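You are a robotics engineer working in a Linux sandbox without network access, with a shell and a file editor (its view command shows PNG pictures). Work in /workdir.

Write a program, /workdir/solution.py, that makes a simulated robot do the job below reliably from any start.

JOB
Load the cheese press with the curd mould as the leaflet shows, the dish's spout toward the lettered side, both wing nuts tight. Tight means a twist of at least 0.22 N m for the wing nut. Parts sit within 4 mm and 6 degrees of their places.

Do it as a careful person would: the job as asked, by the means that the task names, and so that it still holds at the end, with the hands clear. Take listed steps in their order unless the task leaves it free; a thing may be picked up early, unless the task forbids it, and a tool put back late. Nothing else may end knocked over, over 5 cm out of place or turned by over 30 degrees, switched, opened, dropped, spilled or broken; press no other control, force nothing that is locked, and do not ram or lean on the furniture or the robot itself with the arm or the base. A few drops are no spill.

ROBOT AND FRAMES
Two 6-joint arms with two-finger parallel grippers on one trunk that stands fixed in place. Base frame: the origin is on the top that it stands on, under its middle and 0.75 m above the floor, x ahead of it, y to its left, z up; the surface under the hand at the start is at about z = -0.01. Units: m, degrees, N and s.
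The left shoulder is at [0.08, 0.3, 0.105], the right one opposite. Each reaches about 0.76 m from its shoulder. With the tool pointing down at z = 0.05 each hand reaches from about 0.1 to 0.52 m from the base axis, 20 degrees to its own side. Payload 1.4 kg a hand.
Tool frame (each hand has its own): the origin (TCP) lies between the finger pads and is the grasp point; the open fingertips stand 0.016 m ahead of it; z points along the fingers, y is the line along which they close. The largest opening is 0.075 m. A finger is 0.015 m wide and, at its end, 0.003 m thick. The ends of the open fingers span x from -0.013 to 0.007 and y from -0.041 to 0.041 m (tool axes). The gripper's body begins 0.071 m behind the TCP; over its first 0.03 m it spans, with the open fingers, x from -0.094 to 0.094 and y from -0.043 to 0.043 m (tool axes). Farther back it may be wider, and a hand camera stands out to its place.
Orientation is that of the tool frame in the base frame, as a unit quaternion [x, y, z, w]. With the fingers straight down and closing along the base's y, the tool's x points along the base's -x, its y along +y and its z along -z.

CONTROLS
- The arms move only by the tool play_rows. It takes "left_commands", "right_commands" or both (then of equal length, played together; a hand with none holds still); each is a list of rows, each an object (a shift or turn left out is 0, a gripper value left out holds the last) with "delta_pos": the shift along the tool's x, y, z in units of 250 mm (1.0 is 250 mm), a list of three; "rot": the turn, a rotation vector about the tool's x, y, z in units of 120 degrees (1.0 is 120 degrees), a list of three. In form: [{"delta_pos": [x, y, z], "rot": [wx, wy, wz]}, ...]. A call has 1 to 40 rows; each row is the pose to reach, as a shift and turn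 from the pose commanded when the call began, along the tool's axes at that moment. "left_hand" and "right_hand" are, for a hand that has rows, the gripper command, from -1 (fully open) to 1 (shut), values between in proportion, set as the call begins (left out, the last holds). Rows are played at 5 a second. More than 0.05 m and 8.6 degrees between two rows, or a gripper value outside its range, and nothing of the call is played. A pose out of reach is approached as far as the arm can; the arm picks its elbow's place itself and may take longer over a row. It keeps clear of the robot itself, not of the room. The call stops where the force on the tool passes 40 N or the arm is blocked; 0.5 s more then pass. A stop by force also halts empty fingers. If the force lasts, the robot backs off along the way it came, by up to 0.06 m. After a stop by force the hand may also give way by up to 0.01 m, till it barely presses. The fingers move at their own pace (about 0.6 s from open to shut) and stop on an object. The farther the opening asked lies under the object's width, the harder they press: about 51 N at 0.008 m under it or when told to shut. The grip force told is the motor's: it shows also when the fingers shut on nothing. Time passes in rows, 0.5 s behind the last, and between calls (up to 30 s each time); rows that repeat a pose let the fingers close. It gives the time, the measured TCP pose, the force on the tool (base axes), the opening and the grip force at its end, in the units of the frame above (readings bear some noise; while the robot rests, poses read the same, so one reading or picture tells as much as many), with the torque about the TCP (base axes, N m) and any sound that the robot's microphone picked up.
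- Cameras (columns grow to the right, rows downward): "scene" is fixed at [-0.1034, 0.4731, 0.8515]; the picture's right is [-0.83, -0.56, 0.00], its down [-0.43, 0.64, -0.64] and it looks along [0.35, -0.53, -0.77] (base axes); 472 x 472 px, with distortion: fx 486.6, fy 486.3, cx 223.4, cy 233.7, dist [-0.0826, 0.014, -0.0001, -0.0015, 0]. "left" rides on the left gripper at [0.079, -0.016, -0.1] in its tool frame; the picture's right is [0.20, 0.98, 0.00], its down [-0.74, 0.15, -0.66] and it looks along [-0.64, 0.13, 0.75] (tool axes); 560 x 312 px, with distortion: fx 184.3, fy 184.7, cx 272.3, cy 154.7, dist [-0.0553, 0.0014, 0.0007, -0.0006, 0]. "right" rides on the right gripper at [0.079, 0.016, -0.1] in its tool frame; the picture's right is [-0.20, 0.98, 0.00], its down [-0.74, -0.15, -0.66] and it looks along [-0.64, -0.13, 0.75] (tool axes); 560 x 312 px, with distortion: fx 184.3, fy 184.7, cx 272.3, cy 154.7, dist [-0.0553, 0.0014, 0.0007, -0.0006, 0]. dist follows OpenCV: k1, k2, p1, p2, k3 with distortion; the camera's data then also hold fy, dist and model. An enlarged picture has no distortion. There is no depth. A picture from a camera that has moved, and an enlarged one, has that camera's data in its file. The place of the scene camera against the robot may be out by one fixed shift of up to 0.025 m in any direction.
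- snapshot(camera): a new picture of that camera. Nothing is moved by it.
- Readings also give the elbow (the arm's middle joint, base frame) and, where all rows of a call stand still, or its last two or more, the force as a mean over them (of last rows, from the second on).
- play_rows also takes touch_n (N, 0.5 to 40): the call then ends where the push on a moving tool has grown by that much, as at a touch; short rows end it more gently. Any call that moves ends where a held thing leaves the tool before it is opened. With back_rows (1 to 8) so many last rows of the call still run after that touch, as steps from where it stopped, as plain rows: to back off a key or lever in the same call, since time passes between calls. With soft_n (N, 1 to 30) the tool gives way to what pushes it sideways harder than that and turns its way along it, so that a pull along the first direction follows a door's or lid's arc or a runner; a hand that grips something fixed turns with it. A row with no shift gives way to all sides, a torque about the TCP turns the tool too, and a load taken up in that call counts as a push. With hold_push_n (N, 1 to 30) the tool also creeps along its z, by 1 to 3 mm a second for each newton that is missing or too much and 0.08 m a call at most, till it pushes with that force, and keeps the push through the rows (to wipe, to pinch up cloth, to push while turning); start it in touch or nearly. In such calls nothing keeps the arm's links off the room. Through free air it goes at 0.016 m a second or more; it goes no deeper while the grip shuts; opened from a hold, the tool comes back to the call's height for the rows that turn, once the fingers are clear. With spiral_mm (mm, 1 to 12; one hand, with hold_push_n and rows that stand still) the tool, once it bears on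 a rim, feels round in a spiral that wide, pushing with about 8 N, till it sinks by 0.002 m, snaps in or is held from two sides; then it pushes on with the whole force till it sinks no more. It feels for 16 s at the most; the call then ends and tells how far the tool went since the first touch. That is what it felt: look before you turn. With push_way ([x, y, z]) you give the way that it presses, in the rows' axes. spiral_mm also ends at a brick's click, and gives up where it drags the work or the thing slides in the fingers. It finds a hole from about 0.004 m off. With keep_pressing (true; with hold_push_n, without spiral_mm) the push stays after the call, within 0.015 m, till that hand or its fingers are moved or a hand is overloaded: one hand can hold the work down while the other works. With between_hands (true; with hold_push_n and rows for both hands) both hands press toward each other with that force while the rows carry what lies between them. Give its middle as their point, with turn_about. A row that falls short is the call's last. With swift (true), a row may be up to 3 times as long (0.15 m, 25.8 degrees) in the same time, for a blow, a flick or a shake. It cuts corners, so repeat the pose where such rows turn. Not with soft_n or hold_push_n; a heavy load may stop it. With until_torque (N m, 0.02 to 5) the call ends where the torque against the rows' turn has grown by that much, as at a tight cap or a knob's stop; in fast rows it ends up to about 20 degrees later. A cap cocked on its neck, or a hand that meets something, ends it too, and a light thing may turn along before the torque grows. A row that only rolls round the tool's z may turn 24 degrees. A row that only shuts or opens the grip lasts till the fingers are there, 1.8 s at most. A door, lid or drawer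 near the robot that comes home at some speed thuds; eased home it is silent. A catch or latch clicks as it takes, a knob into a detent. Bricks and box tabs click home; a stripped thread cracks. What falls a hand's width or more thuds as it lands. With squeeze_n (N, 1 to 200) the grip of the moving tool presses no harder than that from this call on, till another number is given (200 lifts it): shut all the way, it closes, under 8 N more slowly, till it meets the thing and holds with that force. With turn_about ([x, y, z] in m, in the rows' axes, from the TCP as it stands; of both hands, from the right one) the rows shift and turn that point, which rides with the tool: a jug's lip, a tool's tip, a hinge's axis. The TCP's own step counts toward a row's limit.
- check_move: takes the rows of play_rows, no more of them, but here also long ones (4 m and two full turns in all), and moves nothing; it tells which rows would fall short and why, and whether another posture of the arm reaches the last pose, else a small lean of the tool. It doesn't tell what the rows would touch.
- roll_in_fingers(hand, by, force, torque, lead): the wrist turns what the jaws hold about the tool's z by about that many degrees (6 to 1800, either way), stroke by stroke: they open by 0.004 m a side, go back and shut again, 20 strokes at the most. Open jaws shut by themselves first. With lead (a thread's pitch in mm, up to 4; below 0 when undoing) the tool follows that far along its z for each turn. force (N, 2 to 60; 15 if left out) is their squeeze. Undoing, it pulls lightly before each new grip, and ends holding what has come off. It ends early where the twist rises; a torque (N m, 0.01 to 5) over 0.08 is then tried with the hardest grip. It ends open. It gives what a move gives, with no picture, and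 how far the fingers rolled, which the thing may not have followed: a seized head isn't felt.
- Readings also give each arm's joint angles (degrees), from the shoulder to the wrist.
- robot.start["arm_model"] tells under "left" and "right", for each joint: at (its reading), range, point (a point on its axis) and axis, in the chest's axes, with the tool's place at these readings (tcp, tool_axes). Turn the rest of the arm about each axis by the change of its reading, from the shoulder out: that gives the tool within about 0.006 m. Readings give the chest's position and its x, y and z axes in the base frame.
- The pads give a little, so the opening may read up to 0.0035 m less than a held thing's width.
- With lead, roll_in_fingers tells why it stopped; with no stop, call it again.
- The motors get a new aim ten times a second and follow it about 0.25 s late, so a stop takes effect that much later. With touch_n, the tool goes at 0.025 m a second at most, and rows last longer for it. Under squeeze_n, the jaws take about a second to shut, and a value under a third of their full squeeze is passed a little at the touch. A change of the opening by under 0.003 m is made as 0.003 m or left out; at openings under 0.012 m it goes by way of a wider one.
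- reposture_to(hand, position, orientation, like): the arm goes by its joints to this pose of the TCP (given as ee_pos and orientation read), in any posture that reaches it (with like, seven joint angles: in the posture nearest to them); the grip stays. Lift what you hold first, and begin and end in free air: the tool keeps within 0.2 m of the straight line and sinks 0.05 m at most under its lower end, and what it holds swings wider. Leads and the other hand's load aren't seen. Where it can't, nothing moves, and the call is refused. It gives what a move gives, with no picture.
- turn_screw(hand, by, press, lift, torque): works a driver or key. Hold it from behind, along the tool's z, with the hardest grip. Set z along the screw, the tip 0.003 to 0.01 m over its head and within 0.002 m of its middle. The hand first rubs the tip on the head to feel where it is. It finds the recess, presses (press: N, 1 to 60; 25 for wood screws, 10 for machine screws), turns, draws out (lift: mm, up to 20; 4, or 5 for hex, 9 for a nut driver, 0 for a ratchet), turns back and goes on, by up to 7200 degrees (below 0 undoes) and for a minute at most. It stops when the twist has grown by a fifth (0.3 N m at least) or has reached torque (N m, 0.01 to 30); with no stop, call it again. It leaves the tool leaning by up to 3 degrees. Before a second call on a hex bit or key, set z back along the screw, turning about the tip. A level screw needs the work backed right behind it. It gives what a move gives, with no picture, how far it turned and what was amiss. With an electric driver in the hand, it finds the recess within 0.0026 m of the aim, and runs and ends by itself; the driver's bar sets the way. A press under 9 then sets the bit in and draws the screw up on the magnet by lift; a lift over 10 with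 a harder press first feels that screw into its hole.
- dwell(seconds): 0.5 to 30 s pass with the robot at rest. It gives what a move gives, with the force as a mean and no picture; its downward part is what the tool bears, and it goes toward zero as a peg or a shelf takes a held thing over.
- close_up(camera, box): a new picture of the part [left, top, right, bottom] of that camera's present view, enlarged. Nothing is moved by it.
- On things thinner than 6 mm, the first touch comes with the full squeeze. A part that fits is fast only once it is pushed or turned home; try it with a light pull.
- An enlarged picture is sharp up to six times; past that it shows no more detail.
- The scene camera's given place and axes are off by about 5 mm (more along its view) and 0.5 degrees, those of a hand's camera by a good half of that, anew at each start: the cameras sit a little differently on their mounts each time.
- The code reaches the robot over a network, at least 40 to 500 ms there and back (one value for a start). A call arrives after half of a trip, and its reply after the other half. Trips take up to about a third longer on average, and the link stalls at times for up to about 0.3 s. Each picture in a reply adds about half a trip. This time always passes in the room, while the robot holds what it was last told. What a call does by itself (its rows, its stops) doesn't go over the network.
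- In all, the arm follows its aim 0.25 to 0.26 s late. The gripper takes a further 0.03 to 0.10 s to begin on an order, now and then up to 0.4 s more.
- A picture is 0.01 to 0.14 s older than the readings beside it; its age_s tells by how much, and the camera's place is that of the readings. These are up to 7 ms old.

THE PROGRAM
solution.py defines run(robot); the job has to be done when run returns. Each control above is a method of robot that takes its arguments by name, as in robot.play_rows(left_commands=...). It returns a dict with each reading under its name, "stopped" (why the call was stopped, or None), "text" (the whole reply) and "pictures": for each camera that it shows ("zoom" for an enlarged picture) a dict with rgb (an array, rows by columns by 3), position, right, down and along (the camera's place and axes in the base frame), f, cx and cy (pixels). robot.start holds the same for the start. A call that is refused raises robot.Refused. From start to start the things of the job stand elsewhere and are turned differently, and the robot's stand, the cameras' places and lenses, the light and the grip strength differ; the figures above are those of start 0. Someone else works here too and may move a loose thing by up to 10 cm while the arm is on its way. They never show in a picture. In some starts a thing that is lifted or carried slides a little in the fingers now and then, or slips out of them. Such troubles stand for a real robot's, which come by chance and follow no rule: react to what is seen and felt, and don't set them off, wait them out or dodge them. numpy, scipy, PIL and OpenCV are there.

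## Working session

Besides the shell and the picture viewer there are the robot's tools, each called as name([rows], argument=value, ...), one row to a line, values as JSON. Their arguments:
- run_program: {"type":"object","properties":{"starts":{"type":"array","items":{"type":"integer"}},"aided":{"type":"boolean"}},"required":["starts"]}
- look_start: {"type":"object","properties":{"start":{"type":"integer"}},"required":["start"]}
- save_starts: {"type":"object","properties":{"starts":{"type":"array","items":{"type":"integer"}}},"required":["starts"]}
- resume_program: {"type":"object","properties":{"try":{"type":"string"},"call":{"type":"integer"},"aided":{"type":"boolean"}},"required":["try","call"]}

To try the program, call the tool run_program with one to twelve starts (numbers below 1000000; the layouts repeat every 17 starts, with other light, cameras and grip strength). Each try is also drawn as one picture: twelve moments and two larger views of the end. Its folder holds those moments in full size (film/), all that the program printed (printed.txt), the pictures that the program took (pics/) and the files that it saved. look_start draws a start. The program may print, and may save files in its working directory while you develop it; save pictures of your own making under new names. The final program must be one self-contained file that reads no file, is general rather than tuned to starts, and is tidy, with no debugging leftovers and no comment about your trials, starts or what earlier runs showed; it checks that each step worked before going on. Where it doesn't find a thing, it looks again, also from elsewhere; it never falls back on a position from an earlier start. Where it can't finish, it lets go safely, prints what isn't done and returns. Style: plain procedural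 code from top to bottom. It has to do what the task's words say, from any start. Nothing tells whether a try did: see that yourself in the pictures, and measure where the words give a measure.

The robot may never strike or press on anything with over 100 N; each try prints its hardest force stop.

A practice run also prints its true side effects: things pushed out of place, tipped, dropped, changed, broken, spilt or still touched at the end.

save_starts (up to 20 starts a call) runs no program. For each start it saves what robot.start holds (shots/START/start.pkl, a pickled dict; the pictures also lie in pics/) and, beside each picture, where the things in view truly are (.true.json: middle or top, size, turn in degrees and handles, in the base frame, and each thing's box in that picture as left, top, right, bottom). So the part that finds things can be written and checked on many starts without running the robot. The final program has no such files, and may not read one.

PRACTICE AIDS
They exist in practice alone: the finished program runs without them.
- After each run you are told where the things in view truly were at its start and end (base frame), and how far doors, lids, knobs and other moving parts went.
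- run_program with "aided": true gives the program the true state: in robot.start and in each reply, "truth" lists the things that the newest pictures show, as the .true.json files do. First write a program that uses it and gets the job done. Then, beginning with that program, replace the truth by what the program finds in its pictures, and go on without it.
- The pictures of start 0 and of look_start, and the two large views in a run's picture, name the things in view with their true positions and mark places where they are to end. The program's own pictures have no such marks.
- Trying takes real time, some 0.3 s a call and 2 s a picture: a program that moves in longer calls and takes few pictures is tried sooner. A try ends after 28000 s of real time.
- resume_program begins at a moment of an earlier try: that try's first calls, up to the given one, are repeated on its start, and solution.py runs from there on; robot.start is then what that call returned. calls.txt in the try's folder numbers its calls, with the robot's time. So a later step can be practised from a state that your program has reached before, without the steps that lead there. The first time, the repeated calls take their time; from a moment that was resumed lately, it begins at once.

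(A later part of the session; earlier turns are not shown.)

run_program(starts=[1,2,4,5,7,8,9,10,11,12,14,16], aided=true)

```text
start 1: the program ran to its end; ended at 989 s after 339 calls; force stops 1, the hardest at 40 N; side effects: none; picture: runs/024_start1/film.png
truly, at the start (base frame, m): whey dish middle [0.192, 0.458, 0.009], turned 132.0 degrees; curd mould middle [0.208, 0.275, 0.039], turned 108.0 degrees; follower plate middle [0.412, 0.059, 0.013], turned 13.0 degrees; pressure block middle [0.138, -0.126, 0.024], turned -136.0 degrees; press bar middle [0.431, -0.197, 0.008], turned 6.0 degrees; wing nut middle [0.443, 0.232, 0.011], turned -82.0 degrees; wing nut middle [0.606, -0.011, 0.011], turned -149.0 degrees; cheese press leaflet middle [0.653, 0.266, 0.132], turned -97.0 degrees
truly, at the end (base frame, m): whey dish middle [0.315, 0.251, 0.037], turned -94.0 degrees; curd mould middle [0.329, 0.25, 0.07], turned 82.0 degrees; follower plate middle [0.328, 0.251, 0.098], turned 19.0 degrees; pressure block middle [0.328, 0.251, 0.117], turned -70.0 degrees; press bar middle [0.33, 0.252, 0.151], turned -94.0 degrees; wing nut middle [0.443, 0.232, 0.011], turned -82.0 degrees; wing nut middle [0.606, -0.011, 0.011], turned -149.0 degrees; cheese press leaflet middle [0.653, 0.266, 0.132], turned -97.0 degrees

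start 2: the program ran to its end; ended at 1619 s after 626 calls; force stops 0; side effects: none; picture: runs/024_start2/film.png
truly, at the start (base frame, m): whey dish middle [0.216, 0.334, 0.005], turned 38.0 degrees; curd mould middle [0.416, 0.234, 0.035], turned 81.0 degrees; follower plate middle [0.491, -0.1, 0.009], turned 47.0 degrees; pressure block middle [0.347, -0.135, 0.02], turned -6.0 degrees; press bar middle [0.178, -0.189, 0.004], turned -65.0 degrees; wing nut middle [0.212, 0.042, 0.007], turned -51.0 degrees; wing nut middle [0.286, -0.21, 0.007], turned -45.0 degrees; cheese press leaflet middle [0.605, 0.216, 0.128], turned -78.0 degrees
truly, at the end (base frame, m): whey dish middle [0.296, 0.092, 0.033], turned -84.0 degrees; curd mould middle [0.31, 0.094, 0.066], turned 35.0 degrees; follower plate middle [0.311, 0.095, 0.094], turned 43.0 degrees; pressure block middle [0.312, 0.095, 0.113], turned -10.0 degrees; press bar middle [0.312, 0.092, 0.147], turned -84.0 degrees; wing nut middle [0.301, 0.188, 0.167], turned 12.0 degrees; wing nut middle [0.322, -0.001, 0.168], turned -165.0 degrees

start 4: the program ran to its end; ended at 1576 s after 705 calls; force stops 0; side effects: none; picture: runs/024_start4/film.png
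truly, at the start (base frame, m): whey dish middle [0.278, 0.055, 0.007], turned -131.0 degrees; curd mould middle [0.167, -0.159, 0.037], turned -108.0 degrees; follower plate middle [0.471, -0.394, 0.011], turned 101.0 degrees; pressure block middle [0.163, -0.571, 0.022], turned 123.0 degrees; press bar middle [0.224, -0.468, 0.006], turned -5.0 degrees; wing nut middle [0.429, -0.191, 0.009], turned 112.0 degrees; wing nut middle [0.434, -0.576, 0.009], turned 146.0 degrees
truly, at the end (base frame, m): whey dish middle [0.314, -0.253, 0.035], turned -84.0 degrees; curd mould middle [0.328, -0.252, 0.068], turned -141.0 degrees; follower plate middle [0.327, -0.252, 0.096], turned 85.0 degrees; pressure block middle [0.326, -0.251, 0.115], turned -151.0 degrees; press bar middle [0.328, -0.253, 0.149], turned -84.0 degrees; wing nut middle [0.317, -0.157, 0.17], turned -177.0 degrees; wing nut middle [0.338, -0.346, 0.17], turned -42.0 degrees; cheese press leaflet middle [0.655, -0.099, 0.13], turned -89.0 degrees

start 5: the program ran to its end; ended at 2097 s after 941 calls; force stops 1, the hardest at 40 N; side effects: none; picture: runs/024_start5/film.png
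truly, at the start (base frame, m): whey dish middle [0.176, 0.524, 0.005], turned 10.0 degrees; curd mould middle [0.41, 0.303, 0.035], turned 160.0 degrees; follower plate middle [0.041, 0.109, 0.009], turned 34.0 degrees; pressure block middle [0.203, 0.071, 0.02], turned -91.0 degrees; press bar middle [0.337, -0.072, 0.004], turned 55.0 degrees; wing nut middle [0.145, 0.236, 0.006], turned -63.0 degrees; wing nut middle [0.348, 0.134, 0.006], turned 21.0 degrees; cheese press leaflet middle [0.611, 0.364, 0.127], turned -90.0 degrees
truly, at the end (base frame, m): whey dish middle [0.263, 0.31, 0.033], turned -96.0 degrees; curd mould middle [0.277, 0.308, 0.066], turned -128.0 degrees; follower plate middle [0.278, 0.308, 0.094], turned 68.0 degrees; pressure block middle [0.279, 0.308, 0.113], turned -26.0 degrees; press bar middle [0.279, 0.308, 0.146], turned -97.0 degrees; wing nut middle [0.267, 0.214, 0.167], turned 127.0 degrees; wing nut middle [0.29, 0.403, 0.167], turned -75.0 degrees

start 7: the program ran to its end; ended at 2243 s after 893 calls; force stops 0; side effects: none; picture: runs/024_start7/film.png
truly, at the start (base frame, m): whey dish middle [0.169, 0.162, 0.003], turned 117.0 degrees; curd mould middle [0.147, -0.024, 0.033], turned -171.0 degrees; follower plate middle [0.427, -0.233, 0.007], turned 83.0 degrees; pressure block middle [0.141, -0.406, 0.018], turned 8.0 degrees; press bar middle [0.517, -0.414, 0.002], turned 166.0 degrees; wing nut middle [0.106, -0.16, 0.005], turned -55.0 degrees; wing nut middle [0.174, -0.18, 0.005], turned -103.0 degrees; cheese press leaflet middle [0.629, -0.056, 0.126], turned -85.0 degrees
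truly, at the end (base frame, m): whey dish middle [0.295, -0.095, 0.031], turned -87.0 degrees; curd mould middle [0.311, -0.096, 0.064], turned -151.0 degrees; follower plate middle [0.31, -0.096, 0.092], turned 85.0 degrees; pressure block middle [0.31, -0.094, 0.111], turned 123.0 degrees; press bar middle [0.308, -0.093, 0.145], turned -88.0 degrees; wing nut middle [0.313, -0.188, 0.166], turned 29.0 degrees; wing nut middle [0.304, 0.001, 0.166], turned 119.0 degrees; cheese press leaflet middle [0.629, -0.056, 0.126], turned -85.0 degrees

start 8: the program ran to its end; ended at 2171 s after 736 calls; force stops 0; side effects: none; picture: runs/024_start8/film.png
truly, at the start (base frame, m): whey dish middle [0.238, 0.382, 0.007], turned 161.0 degrees; curd mould middle [0.437, 0.265, 0.037], turned -158.0 degrees; follower plate middle [0.23, -0.205, 0.011], turned -38.0 degrees; pressure block middle [0.217, -0.102, 0.022], turned -134.0 degrees; press bar middle [0.425, -0.319, 0.006], turned 77.0 degrees; wing nut middle [0.19, -0.002, 0.008], turned -180.0 degrees; wing nut middle [0.303, -0.308, 0.008], turned -160.0 degrees; cheese press leaflet middle [0.661, 0.024, 0.129], turned -96.0 degrees
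truly, at the end (base frame, m): whey dish middle [0.287, 0.079, 0.035], turned -92.0 degrees; curd mould middle [0.302, 0.079, 0.067], turned 169.0 degrees; follower plate middle [0.301, 0.078, 0.095], turned -99.0 degrees; pressure block middle [0.3, 0.078, 0.114], turned -86.0 degrees; press bar middle [0.301, 0.08, 0.148], turned 88.0 degrees; wing nut middle [0.304, 0.174, 0.169], turned -85.0 degrees; wing nut middle [0.299, -0.016, 0.169], turned -9.0 degrees

start 9: the program ran to its end; ended at 1589 s after 644 calls; force stops 0; side effects: none; picture: runs/024_start9/film.png
truly, at the start (base frame, m): whey dish middle [0.268, 0.385, 0.007], turned -104.0 degrees; curd mould middle [0.404, 0.231, 0.037], turned -8.0 degrees; follower plate middle [0.158, 0.162, 0.011], turned -61.0 degrees; pressure block middle [0.452, -0.141, 0.022], turned -19.0 degrees; press bar middle [0.398, -0.293, 0.006], turned -138.0 degrees; wing nut middle [0.32, -0.112, 0.008], turned 109.0 degrees; wing nut middle [0.137, -0.003, 0.008], turned 156.0 degrees; cheese press leaflet middle [0.602, 0.217, 0.129], turned -76.0 degrees
truly, at the end (base frame, m): whey dish middle [0.281, 0.112, 0.035], turned -84.0 degrees; curd mould middle [0.295, 0.114, 0.068], turned -102.0 degrees; follower plate middle [0.296, 0.114, 0.096], turned 45.0 degrees; pressure block middle [0.295, 0.115, 0.115], turned -34.0 degrees; press bar middle [0.294, 0.114, 0.149], turned -84.0 degrees; wing nut middle [0.285, 0.208, 0.169], turned -68.0 degrees; wing nut middle [0.305, 0.019, 0.169], turned -148.0 degrees

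start 10: the program ran to its end; ended at 2100 s after 780 calls; force stops 0; side effects: none; picture: runs/024_start10/film.png
truly, at the start (base frame, m): whey dish middle [0.211, 0.182, 0.003], turned 31.0 degrees; curd mould middle [0.435, 0.044, 0.033], turned 29.0 degrees; follower plate middle [0.094, -0.158, 0.007], turned -70.0 degrees; pressure block middle [0.201, -0.037, 0.018], turned -2.0 degrees; press bar middle [0.329, -0.345, 0.002], turned -83.0 degrees; wing nut middle [0.158, -0.314, 0.005], turned 110.0 degrees; wing nut middle [0.479, -0.12, 0.005], turned 137.0 degrees; cheese press leaflet middle [0.661, -0.038, 0.126], turned -98.0 degrees
truly, at the end (base frame, m): whey dish middle [0.283, -0.043, 0.031], turned -93.0 degrees; curd mould middle [0.296, -0.044, 0.064], turned 2.0 degrees; follower plate middle [0.297, -0.044, 0.092], turned 49.0 degrees; pressure block middle [0.298, -0.044, 0.111], turned -155.0 degrees; press bar middle [0.299, -0.043, 0.145], turned 86.0 degrees; wing nut middle [0.305, 0.051, 0.166], turned 105.0 degrees; wing nut middle [0.293, -0.139, 0.166], turned 9.0 degrees

start 11: the program ran to its end; ended at 759 s after 285 calls; force stops 0; side effects: none; picture: runs/024_start11/film.png
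truly, at the start (base frame, m): whey dish middle [0.296, 0.28, 0.0], turned -126.0 degrees; curd mould middle [0.151, 0.051, 0.03], turned 113.0 degrees; follower plate middle [0.13, -0.117, 0.004], turned -88.0 degrees; pressure block middle [0.332, -0.166, 0.015], turned 48.0 degrees; press bar middle [0.465, -0.113, -0.001], turned 62.0 degrees; wing nut middle [0.208, -0.378, 0.002], turned -30.0 degrees; wing nut middle [0.265, -0.231, 0.002], turned 80.0 degrees; cheese press leaflet middle [0.662, 0.064, 0.123], turned -92.0 degrees
truly, at the end (base frame, m): whey dish middle [0.289, 0.023, 0.028], turned -90.0 degrees; curd mould middle [0.305, 0.024, 0.061], turned 140.0 degrees; follower plate middle [0.304, 0.023, 0.089], turned 112.0 degrees; pressure block middle [0.304, 0.024, 0.108], turned 49.0 degrees; press bar middle [0.304, 0.024, 0.142], turned 90.0 degrees; wing nut middle [0.265, -0.231, 0.002], turned 80.0 degrees

start 12: the program ran to its end; ended at 1630 s after 637 calls; force stops 0; side effects: none; picture: runs/024_start12/film.png
truly, at the start (base frame, m): whey dish middle [0.257, 0.326, 0.005], turned -132.0 degrees; curd mould middle [0.432, 0.342, 0.035], turned -54.0 degrees; follower plate middle [0.221, -0.193, 0.009], turned 62.0 degrees; pressure block middle [0.469, -0.024, 0.02], turned -56.0 degrees; press bar middle [0.263, -0.34, 0.004], turned 14.0 degrees; wing nut middle [0.383, -0.253, 0.006], turned 179.0 degrees; cheese press leaflet middle [0.641, 0.103, 0.127], turned -94.0 degrees
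truly, at the end (base frame, m): whey dish middle [0.279, 0.055, 0.033], turned -91.0 degrees; curd mould middle [0.293, 0.055, 0.066], turned -128.0 degrees; follower plate middle [0.294, 0.055, 0.094], turned 13.0 degrees; pressure block middle [0.295, 0.054, 0.113], turned -46.0 degrees; press bar middle [0.294, 0.056, 0.147], turned 89.0 degrees; wing nut middle [0.296, 0.15, 0.167], turned 120.0 degrees; wing nut middle [0.294, -0.04, 0.167], turned 54.0 degrees

start 14: the program ran to its end; ended at 1889 s after 740 calls; force stops 0; side effects: none; picture: runs/024_start14/film.png
truly, at the start (base frame, m): whey dish middle [0.407, 0.375, 0.005], turned 44.0 degrees; curd mould middle [0.403, 0.202, 0.035], turned 90.0 degrees; follower plate middle [0.416, -0.012, 0.009], turned 60.0 degrees; pressure block middle [0.032, -0.123, 0.02], turned 11.0 degrees; press bar middle [0.255, -0.346, 0.004], turned -4.0 degrees; wing nut middle [0.193, -0.18, 0.007], turned -123.0 degrees; wing nut middle [0.392, -0.185, 0.007], turned 37.0 degrees; cheese press leaflet middle [0.624, -0.076, 0.128], turned -87.0 degrees
truly, at the end (base frame, m): whey dish middle [0.29, 0.013, 0.033], turned -92.0 degrees; curd mould middle [0.305, 0.014, 0.066], turned 61.0 degrees; follower plate middle [0.305, 0.015, 0.094], turned -73.0 degrees; pressure block middle [0.306, 0.016, 0.113], turned 30.0 degrees; press bar middle [0.305, 0.014, 0.147], turned 88.0 degrees; wing nut middle [0.308, 0.108, 0.167], turned 47.0 degrees; cheese press leaflet middle [0.624, -0.076, 0.128], turned -87.0 degrees

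start 16: the program ran to its end; ended at 1144 s after 558 calls; force stops 0; side effects: none; picture: runs/024_start16/film.png
truly, at the start (base frame, m): whey dish middle [0.235, 0.25, 0.007], turned 158.0 degrees; curd mould middle [0.464, 0.056, 0.037], turned 36.0 degrees; follower plate middle [0.442, -0.161, 0.011], turned 12.0 degrees; pressure block middle [0.135, 0.031, 0.022], turned 27.0 degrees; press bar middle [0.249, -0.243, 0.006], turned 167.0 degrees; wing nut middle [0.211, -0.008, 0.009], turned -73.0 degrees; cheese press leaflet middle [0.662, 0.053, 0.13], turned -87.0 degrees
truly, at the end (base frame, m): whey dish middle [0.288, 0.033, 0.035], turned -89.0 degrees; curd mould middle [0.304, 0.032, 0.068], turned 21.0 degrees; follower plate middle [0.305, 0.033, 0.096], turned 32.0 degrees; pressure block middle [0.137, 0.045, 0.021], turned -31.0 degrees; press bar middle [0.249, -0.243, 0.006], turned 167.0 degrees; wing nut middle [0.261, -0.151, 0.009], turned 7.0 degrees; wing nut middle [0.211, -0.008, 0.009], turned -73.0 degrees
```

```bash
cd /workdir && ls && ls runs | tail -20 && wc -l src/*.py dev/*.py
```

```text
dev
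pics
runs
shots
solution.py
src
start0
tools
023_start14
023_start16
023_start2
023_start4
023_start5
023_start7
023_start8
023_start9
024_start1
024_start10
024_start11
024_start12
024_start14
024_start16
024_start2
024_start4
024_start5
024_start7
024_start8
024_start9
    88 src/a_geometry.py
   156 src/b_shapes.py
   226 src/c_vision.py
   115 src/d_kinematics.py
   193 src/e_space.py
   168 src/f_robot.py
   195 src/g_looking.py
   145 src/h_finding.py
   110 src/i_choosing.py
   337 src/j_handling.py
   173 src/k_screwing.py
     7 src/z_run.py
    36 dev/base0.py
    29 dev/base1.py
    25 dev/e1.py
    26 dev/e10.py
    19 dev/e11.py
     9 dev/e2.py
    30 dev/e3.py
    21 dev/e4.py
    28 dev/e5.py
    45 dev/e6.py
    23 dev/e7.py
    18 dev/e8.py
    12 dev/e9.py
    10 dev/log.py
    27 dev/n1.py
    22 dev/n2.py
    38 dev/n3.py
    89 dev/n4.py
    42 dev/n5.py
     7 dev/nlib.py
    74 dev/old_d_kinematics.py
    61 dev/trace.py
  2604 total
```

```bash
cd /workdir && cat tools/brief.sh; cat dev/e8.py; cat dev/trace.py; cat dev/log.py; cat dev/nlib.py
```

```text
#!/bin/sh
# brief.sh run-number [pattern]
for d in /workdir/runs/$1_*; do echo "== $(basename $d)"; grep -E "${2:-best_grip|take |sink|stir|seated|stopover|lost|STOP|SOUND|steady|CHECK|Error|Trouble}" $d/log.txt | uniq | cut -c1-${3:-130}; done
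def run(robot):
    try:
        wake(robot);survey(robot)
        for name in PARTS[:5]:
            bring(robot,name,place,seated)
            checkpoint(name)
        pair_nuts()
        for name in PARTS[5:]:
            bring(robot,name,start_thread,reach_nut)
            checkpoint(name+' on')
            run_down(robot,name)
            checkpoint(name)
        tighten(robot)
        log('ALL DONE')
        for hand in HANDS: park(robot,hand)
        snapshot(robot,'scene')
    except Exception: log(traceback.format_exc())
    save()
import functools,copy
DEPTH=[0]
def tr(name,show):
    f=globals()[name]
    @functools.wraps(f)
    def w(*a,**k):
        DEPTH[0]+=1
        try: r=f(*a,**k)
        finally: DEPTH[0]-=1
        try:
            s=show(r,*a,**k)
            if s is not None: log(' '*DEPTH[0]+name,s)
        except Exception: log('trace',name,traceback.format_exc())
        return r
    globals()[name]=w
def pose(T): return '%s y%.1f t%.1f'%(mm(T[:3,3]),yaw_of(T),tilt_of(T))
def _pic(r,robot,camera,*a,**k):
    r['n']=len(VIEWS);keep(camera,r,fits=[]);return None
tr('close_up',_pic);tr('snapshot',_pic)
def _fit(r,views,name,T,cov,*a,**k):
    for v in views: VIEWS[v['n']]['fits'].append((name,T,cov,r[0],r[1],v['T']))
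    return '#%s %s share %.2f step %s'%(','.join(str(v['n']) for v in views),name,r[1],mm(gap(T,r[0])))
tr('fit_part',_fit)
tr('fit_press',lambda r,views,cov:_fit(r,views,'press',THINGS['press'],cov))
CALLS=[0]
def _note(r,reply):
    CALLS[0]+=1
    if reply.get('stopped'): return 'STOP %s | %s'%(reply['stopped'],reply['text'][:300].replace('\n',' '))
    for k in reply:
        if 'sound' in k and reply[k]: return 'SOUND %s'%reply[k]
tr('note',_note)
def F(h): return 'F%s'%np.round(NOW[h+'_contact_force'])
tr('settle',lambda r,robot,h,T,*a,**k:'%s off %.1f %s'%(h,r*1e3,mm(gap(T,tool(h)))))
tr('glide',lambda r,robot,h,T,*a,**k:'%s %s miss %s %s'%(h,r,mm(gap(T,tool(h))),F(h)))
tr('ease',lambda r,robot,h,q,free=True,**k:None if free else '%s miss %s %s'%(h,mm(gap(tool(h,q),tool(h))),F(h)))
tr('travel',lambda r,robot,h,q,*a,**k:'%s q%s miss %s'%(h,q.round(0),mm(gap(tool(h,q),tool(h)))))
tr('jaws',lambda r,robot,h,o,*a,**k:'%s %.3f -> %.4f %.0fN call %d'%(h,o,ARMS[h]['opening'],NOW[h+'_grip_force'],CALLS[0]))
tr('check_hold',lambda r,robot,h,*a,**k:'%s part %s'%(r,pose(inv(THINGS['press'])@tool(h)@ARMS[h]['hold'])))
tr('observe',lambda r,h,n,*a,**k:'%s %s %s'%(n,r,pose(inv(THINGS['press'])@THINGS[n])))
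tr('identify',lambda r,robot,c,n,T:'%s %s %s'%(c,n,pose(THINGS[n]) if n in THINGS else 'no'))
tr('sight_press',lambda r,robot,h,*a:'%s %s'%(r,ERRORS['mean'][ARMS[h]['offsets']].round(1)))
tr('best_grip',lambda r,n,*a,**k:'%s %.1f %s b%.0f o%.0f'%(n,r[0],r[1],np.degrees(np.arcsin(r[2][2,0])),r[3]*1e3))
tr('take',lambda r,robot,n,*a:'%s %s'%(n,r))
tr('sink',lambda r,robot,h,seat,d:'%s lifted %.1f of %.0f'%(r,1e3*lifted(h,seat),1e3*d))
tr('stir',lambda r,robot,h,T,rad:'%s %s'%(mm(gap(T,pose_of(ARMS[h]['load']))),F(h)))
tr('shows_seated',lambda r,robot,h,n:'%s %s %s'%(n,r,[t for t in truths() if n in t[0]]))
tr('stopover',lambda r,n:'%s %.1f %s'%(n,r[0],r[1] is not None and pose(r[1])))
tr('forget',lambda r,n:n)
tr('lookout',lambda r,h,T:'%s'%mm(gap(T,tool(h,r)@ARMS[h]['hold'])))
def _init(self,*a): log('TROUBLE',*a);Exception.__init__(self,*a)
Trouble.__init__=_init
tr('steady',lambda r,robot,h:ARMS[h]['halt'])
def checkpoint(tag):
    log('CHECKPOINT',tag,'call',CALLS[0]-1)
    pickle.dump(dict(ARMS=ARMS,ERRORS=ERRORS,THINGS=THINGS,CAMERAS=CAMERAS,PLACED=PLACED),open('state_%s.pkl'%tag.replace(' ','_'),'wb'))
def resume(robot,path):
    S=pickle.load(open(path,'rb'))
    for k,v in S.items(): globals()[k].extend(v) if k=='PLACED' else globals()[k].update(v)
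    note(robot.start)
def truths():
    return [(t['name'],t['centre'],t['yaw']) for t in NOW.get('truth') or []]
import pickle,time,traceback
np.set_printoptions(precision=4,suppress=True,linewidth=200)
LOGF=open('log.txt','w')
def log(*a): print('[%6.1f]'%NOW.get('time',0),*a,file=LOGF,flush=True)
def mm(g): return (np.asarray(g)*[1e3,1e3,1e3,1,1,1][:len(g)]).round(1)
VIEWS=[]
def keep(tag,view,**more):
    VIEWS.append(dict(more,tag=tag,n=NPIC[0],view={k:v for k,v in view.items() if k not in('lab','rgb')},rgb=cv2.imencode('.jpg',(view['rgb']*255).round().astype(np.uint8),[cv2.IMWRITE_JPEG_QUALITY,94])[1],things=dict(THINGS),errors=dict(ERRORS),arms=pickle.loads(pickle.dumps(ARMS)),truth=NOW.get('truth')))
NPIC=[0]
def save(): pickle.dump(VIEWS,open('views.pkl','wb'))
def nut_truth():
    return [(t['yaw'],t['tilt'],t['foot_top_z'][0]) for t in NOW.get('truth') or [] if t['name']=='wing nut' and t['centre'][2]>.05]
def W(h): return 'F%s M%s o%.1f'%(np.round(NOW[h+'_contact_force']),np.round(NOW[h+'_wrist_torque'],2),ARMS[h]['opening']*1e3)
tr('on_rod',lambda r,robot,h,n,*a:'%s %s %s'%(r,pose(inv(THINGS['press'])@THINGS[n]),nut_truth()))
tr('start_thread',lambda r,robot,n:'%s'%r)
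tr('screw_down',lambda r,robot,n,*a,**k:'%s %s %.0f'%(n,*r))
tr('best_stroke',lambda r,n:'%s b%.0f mid %.0f half %.0f'%r)
```

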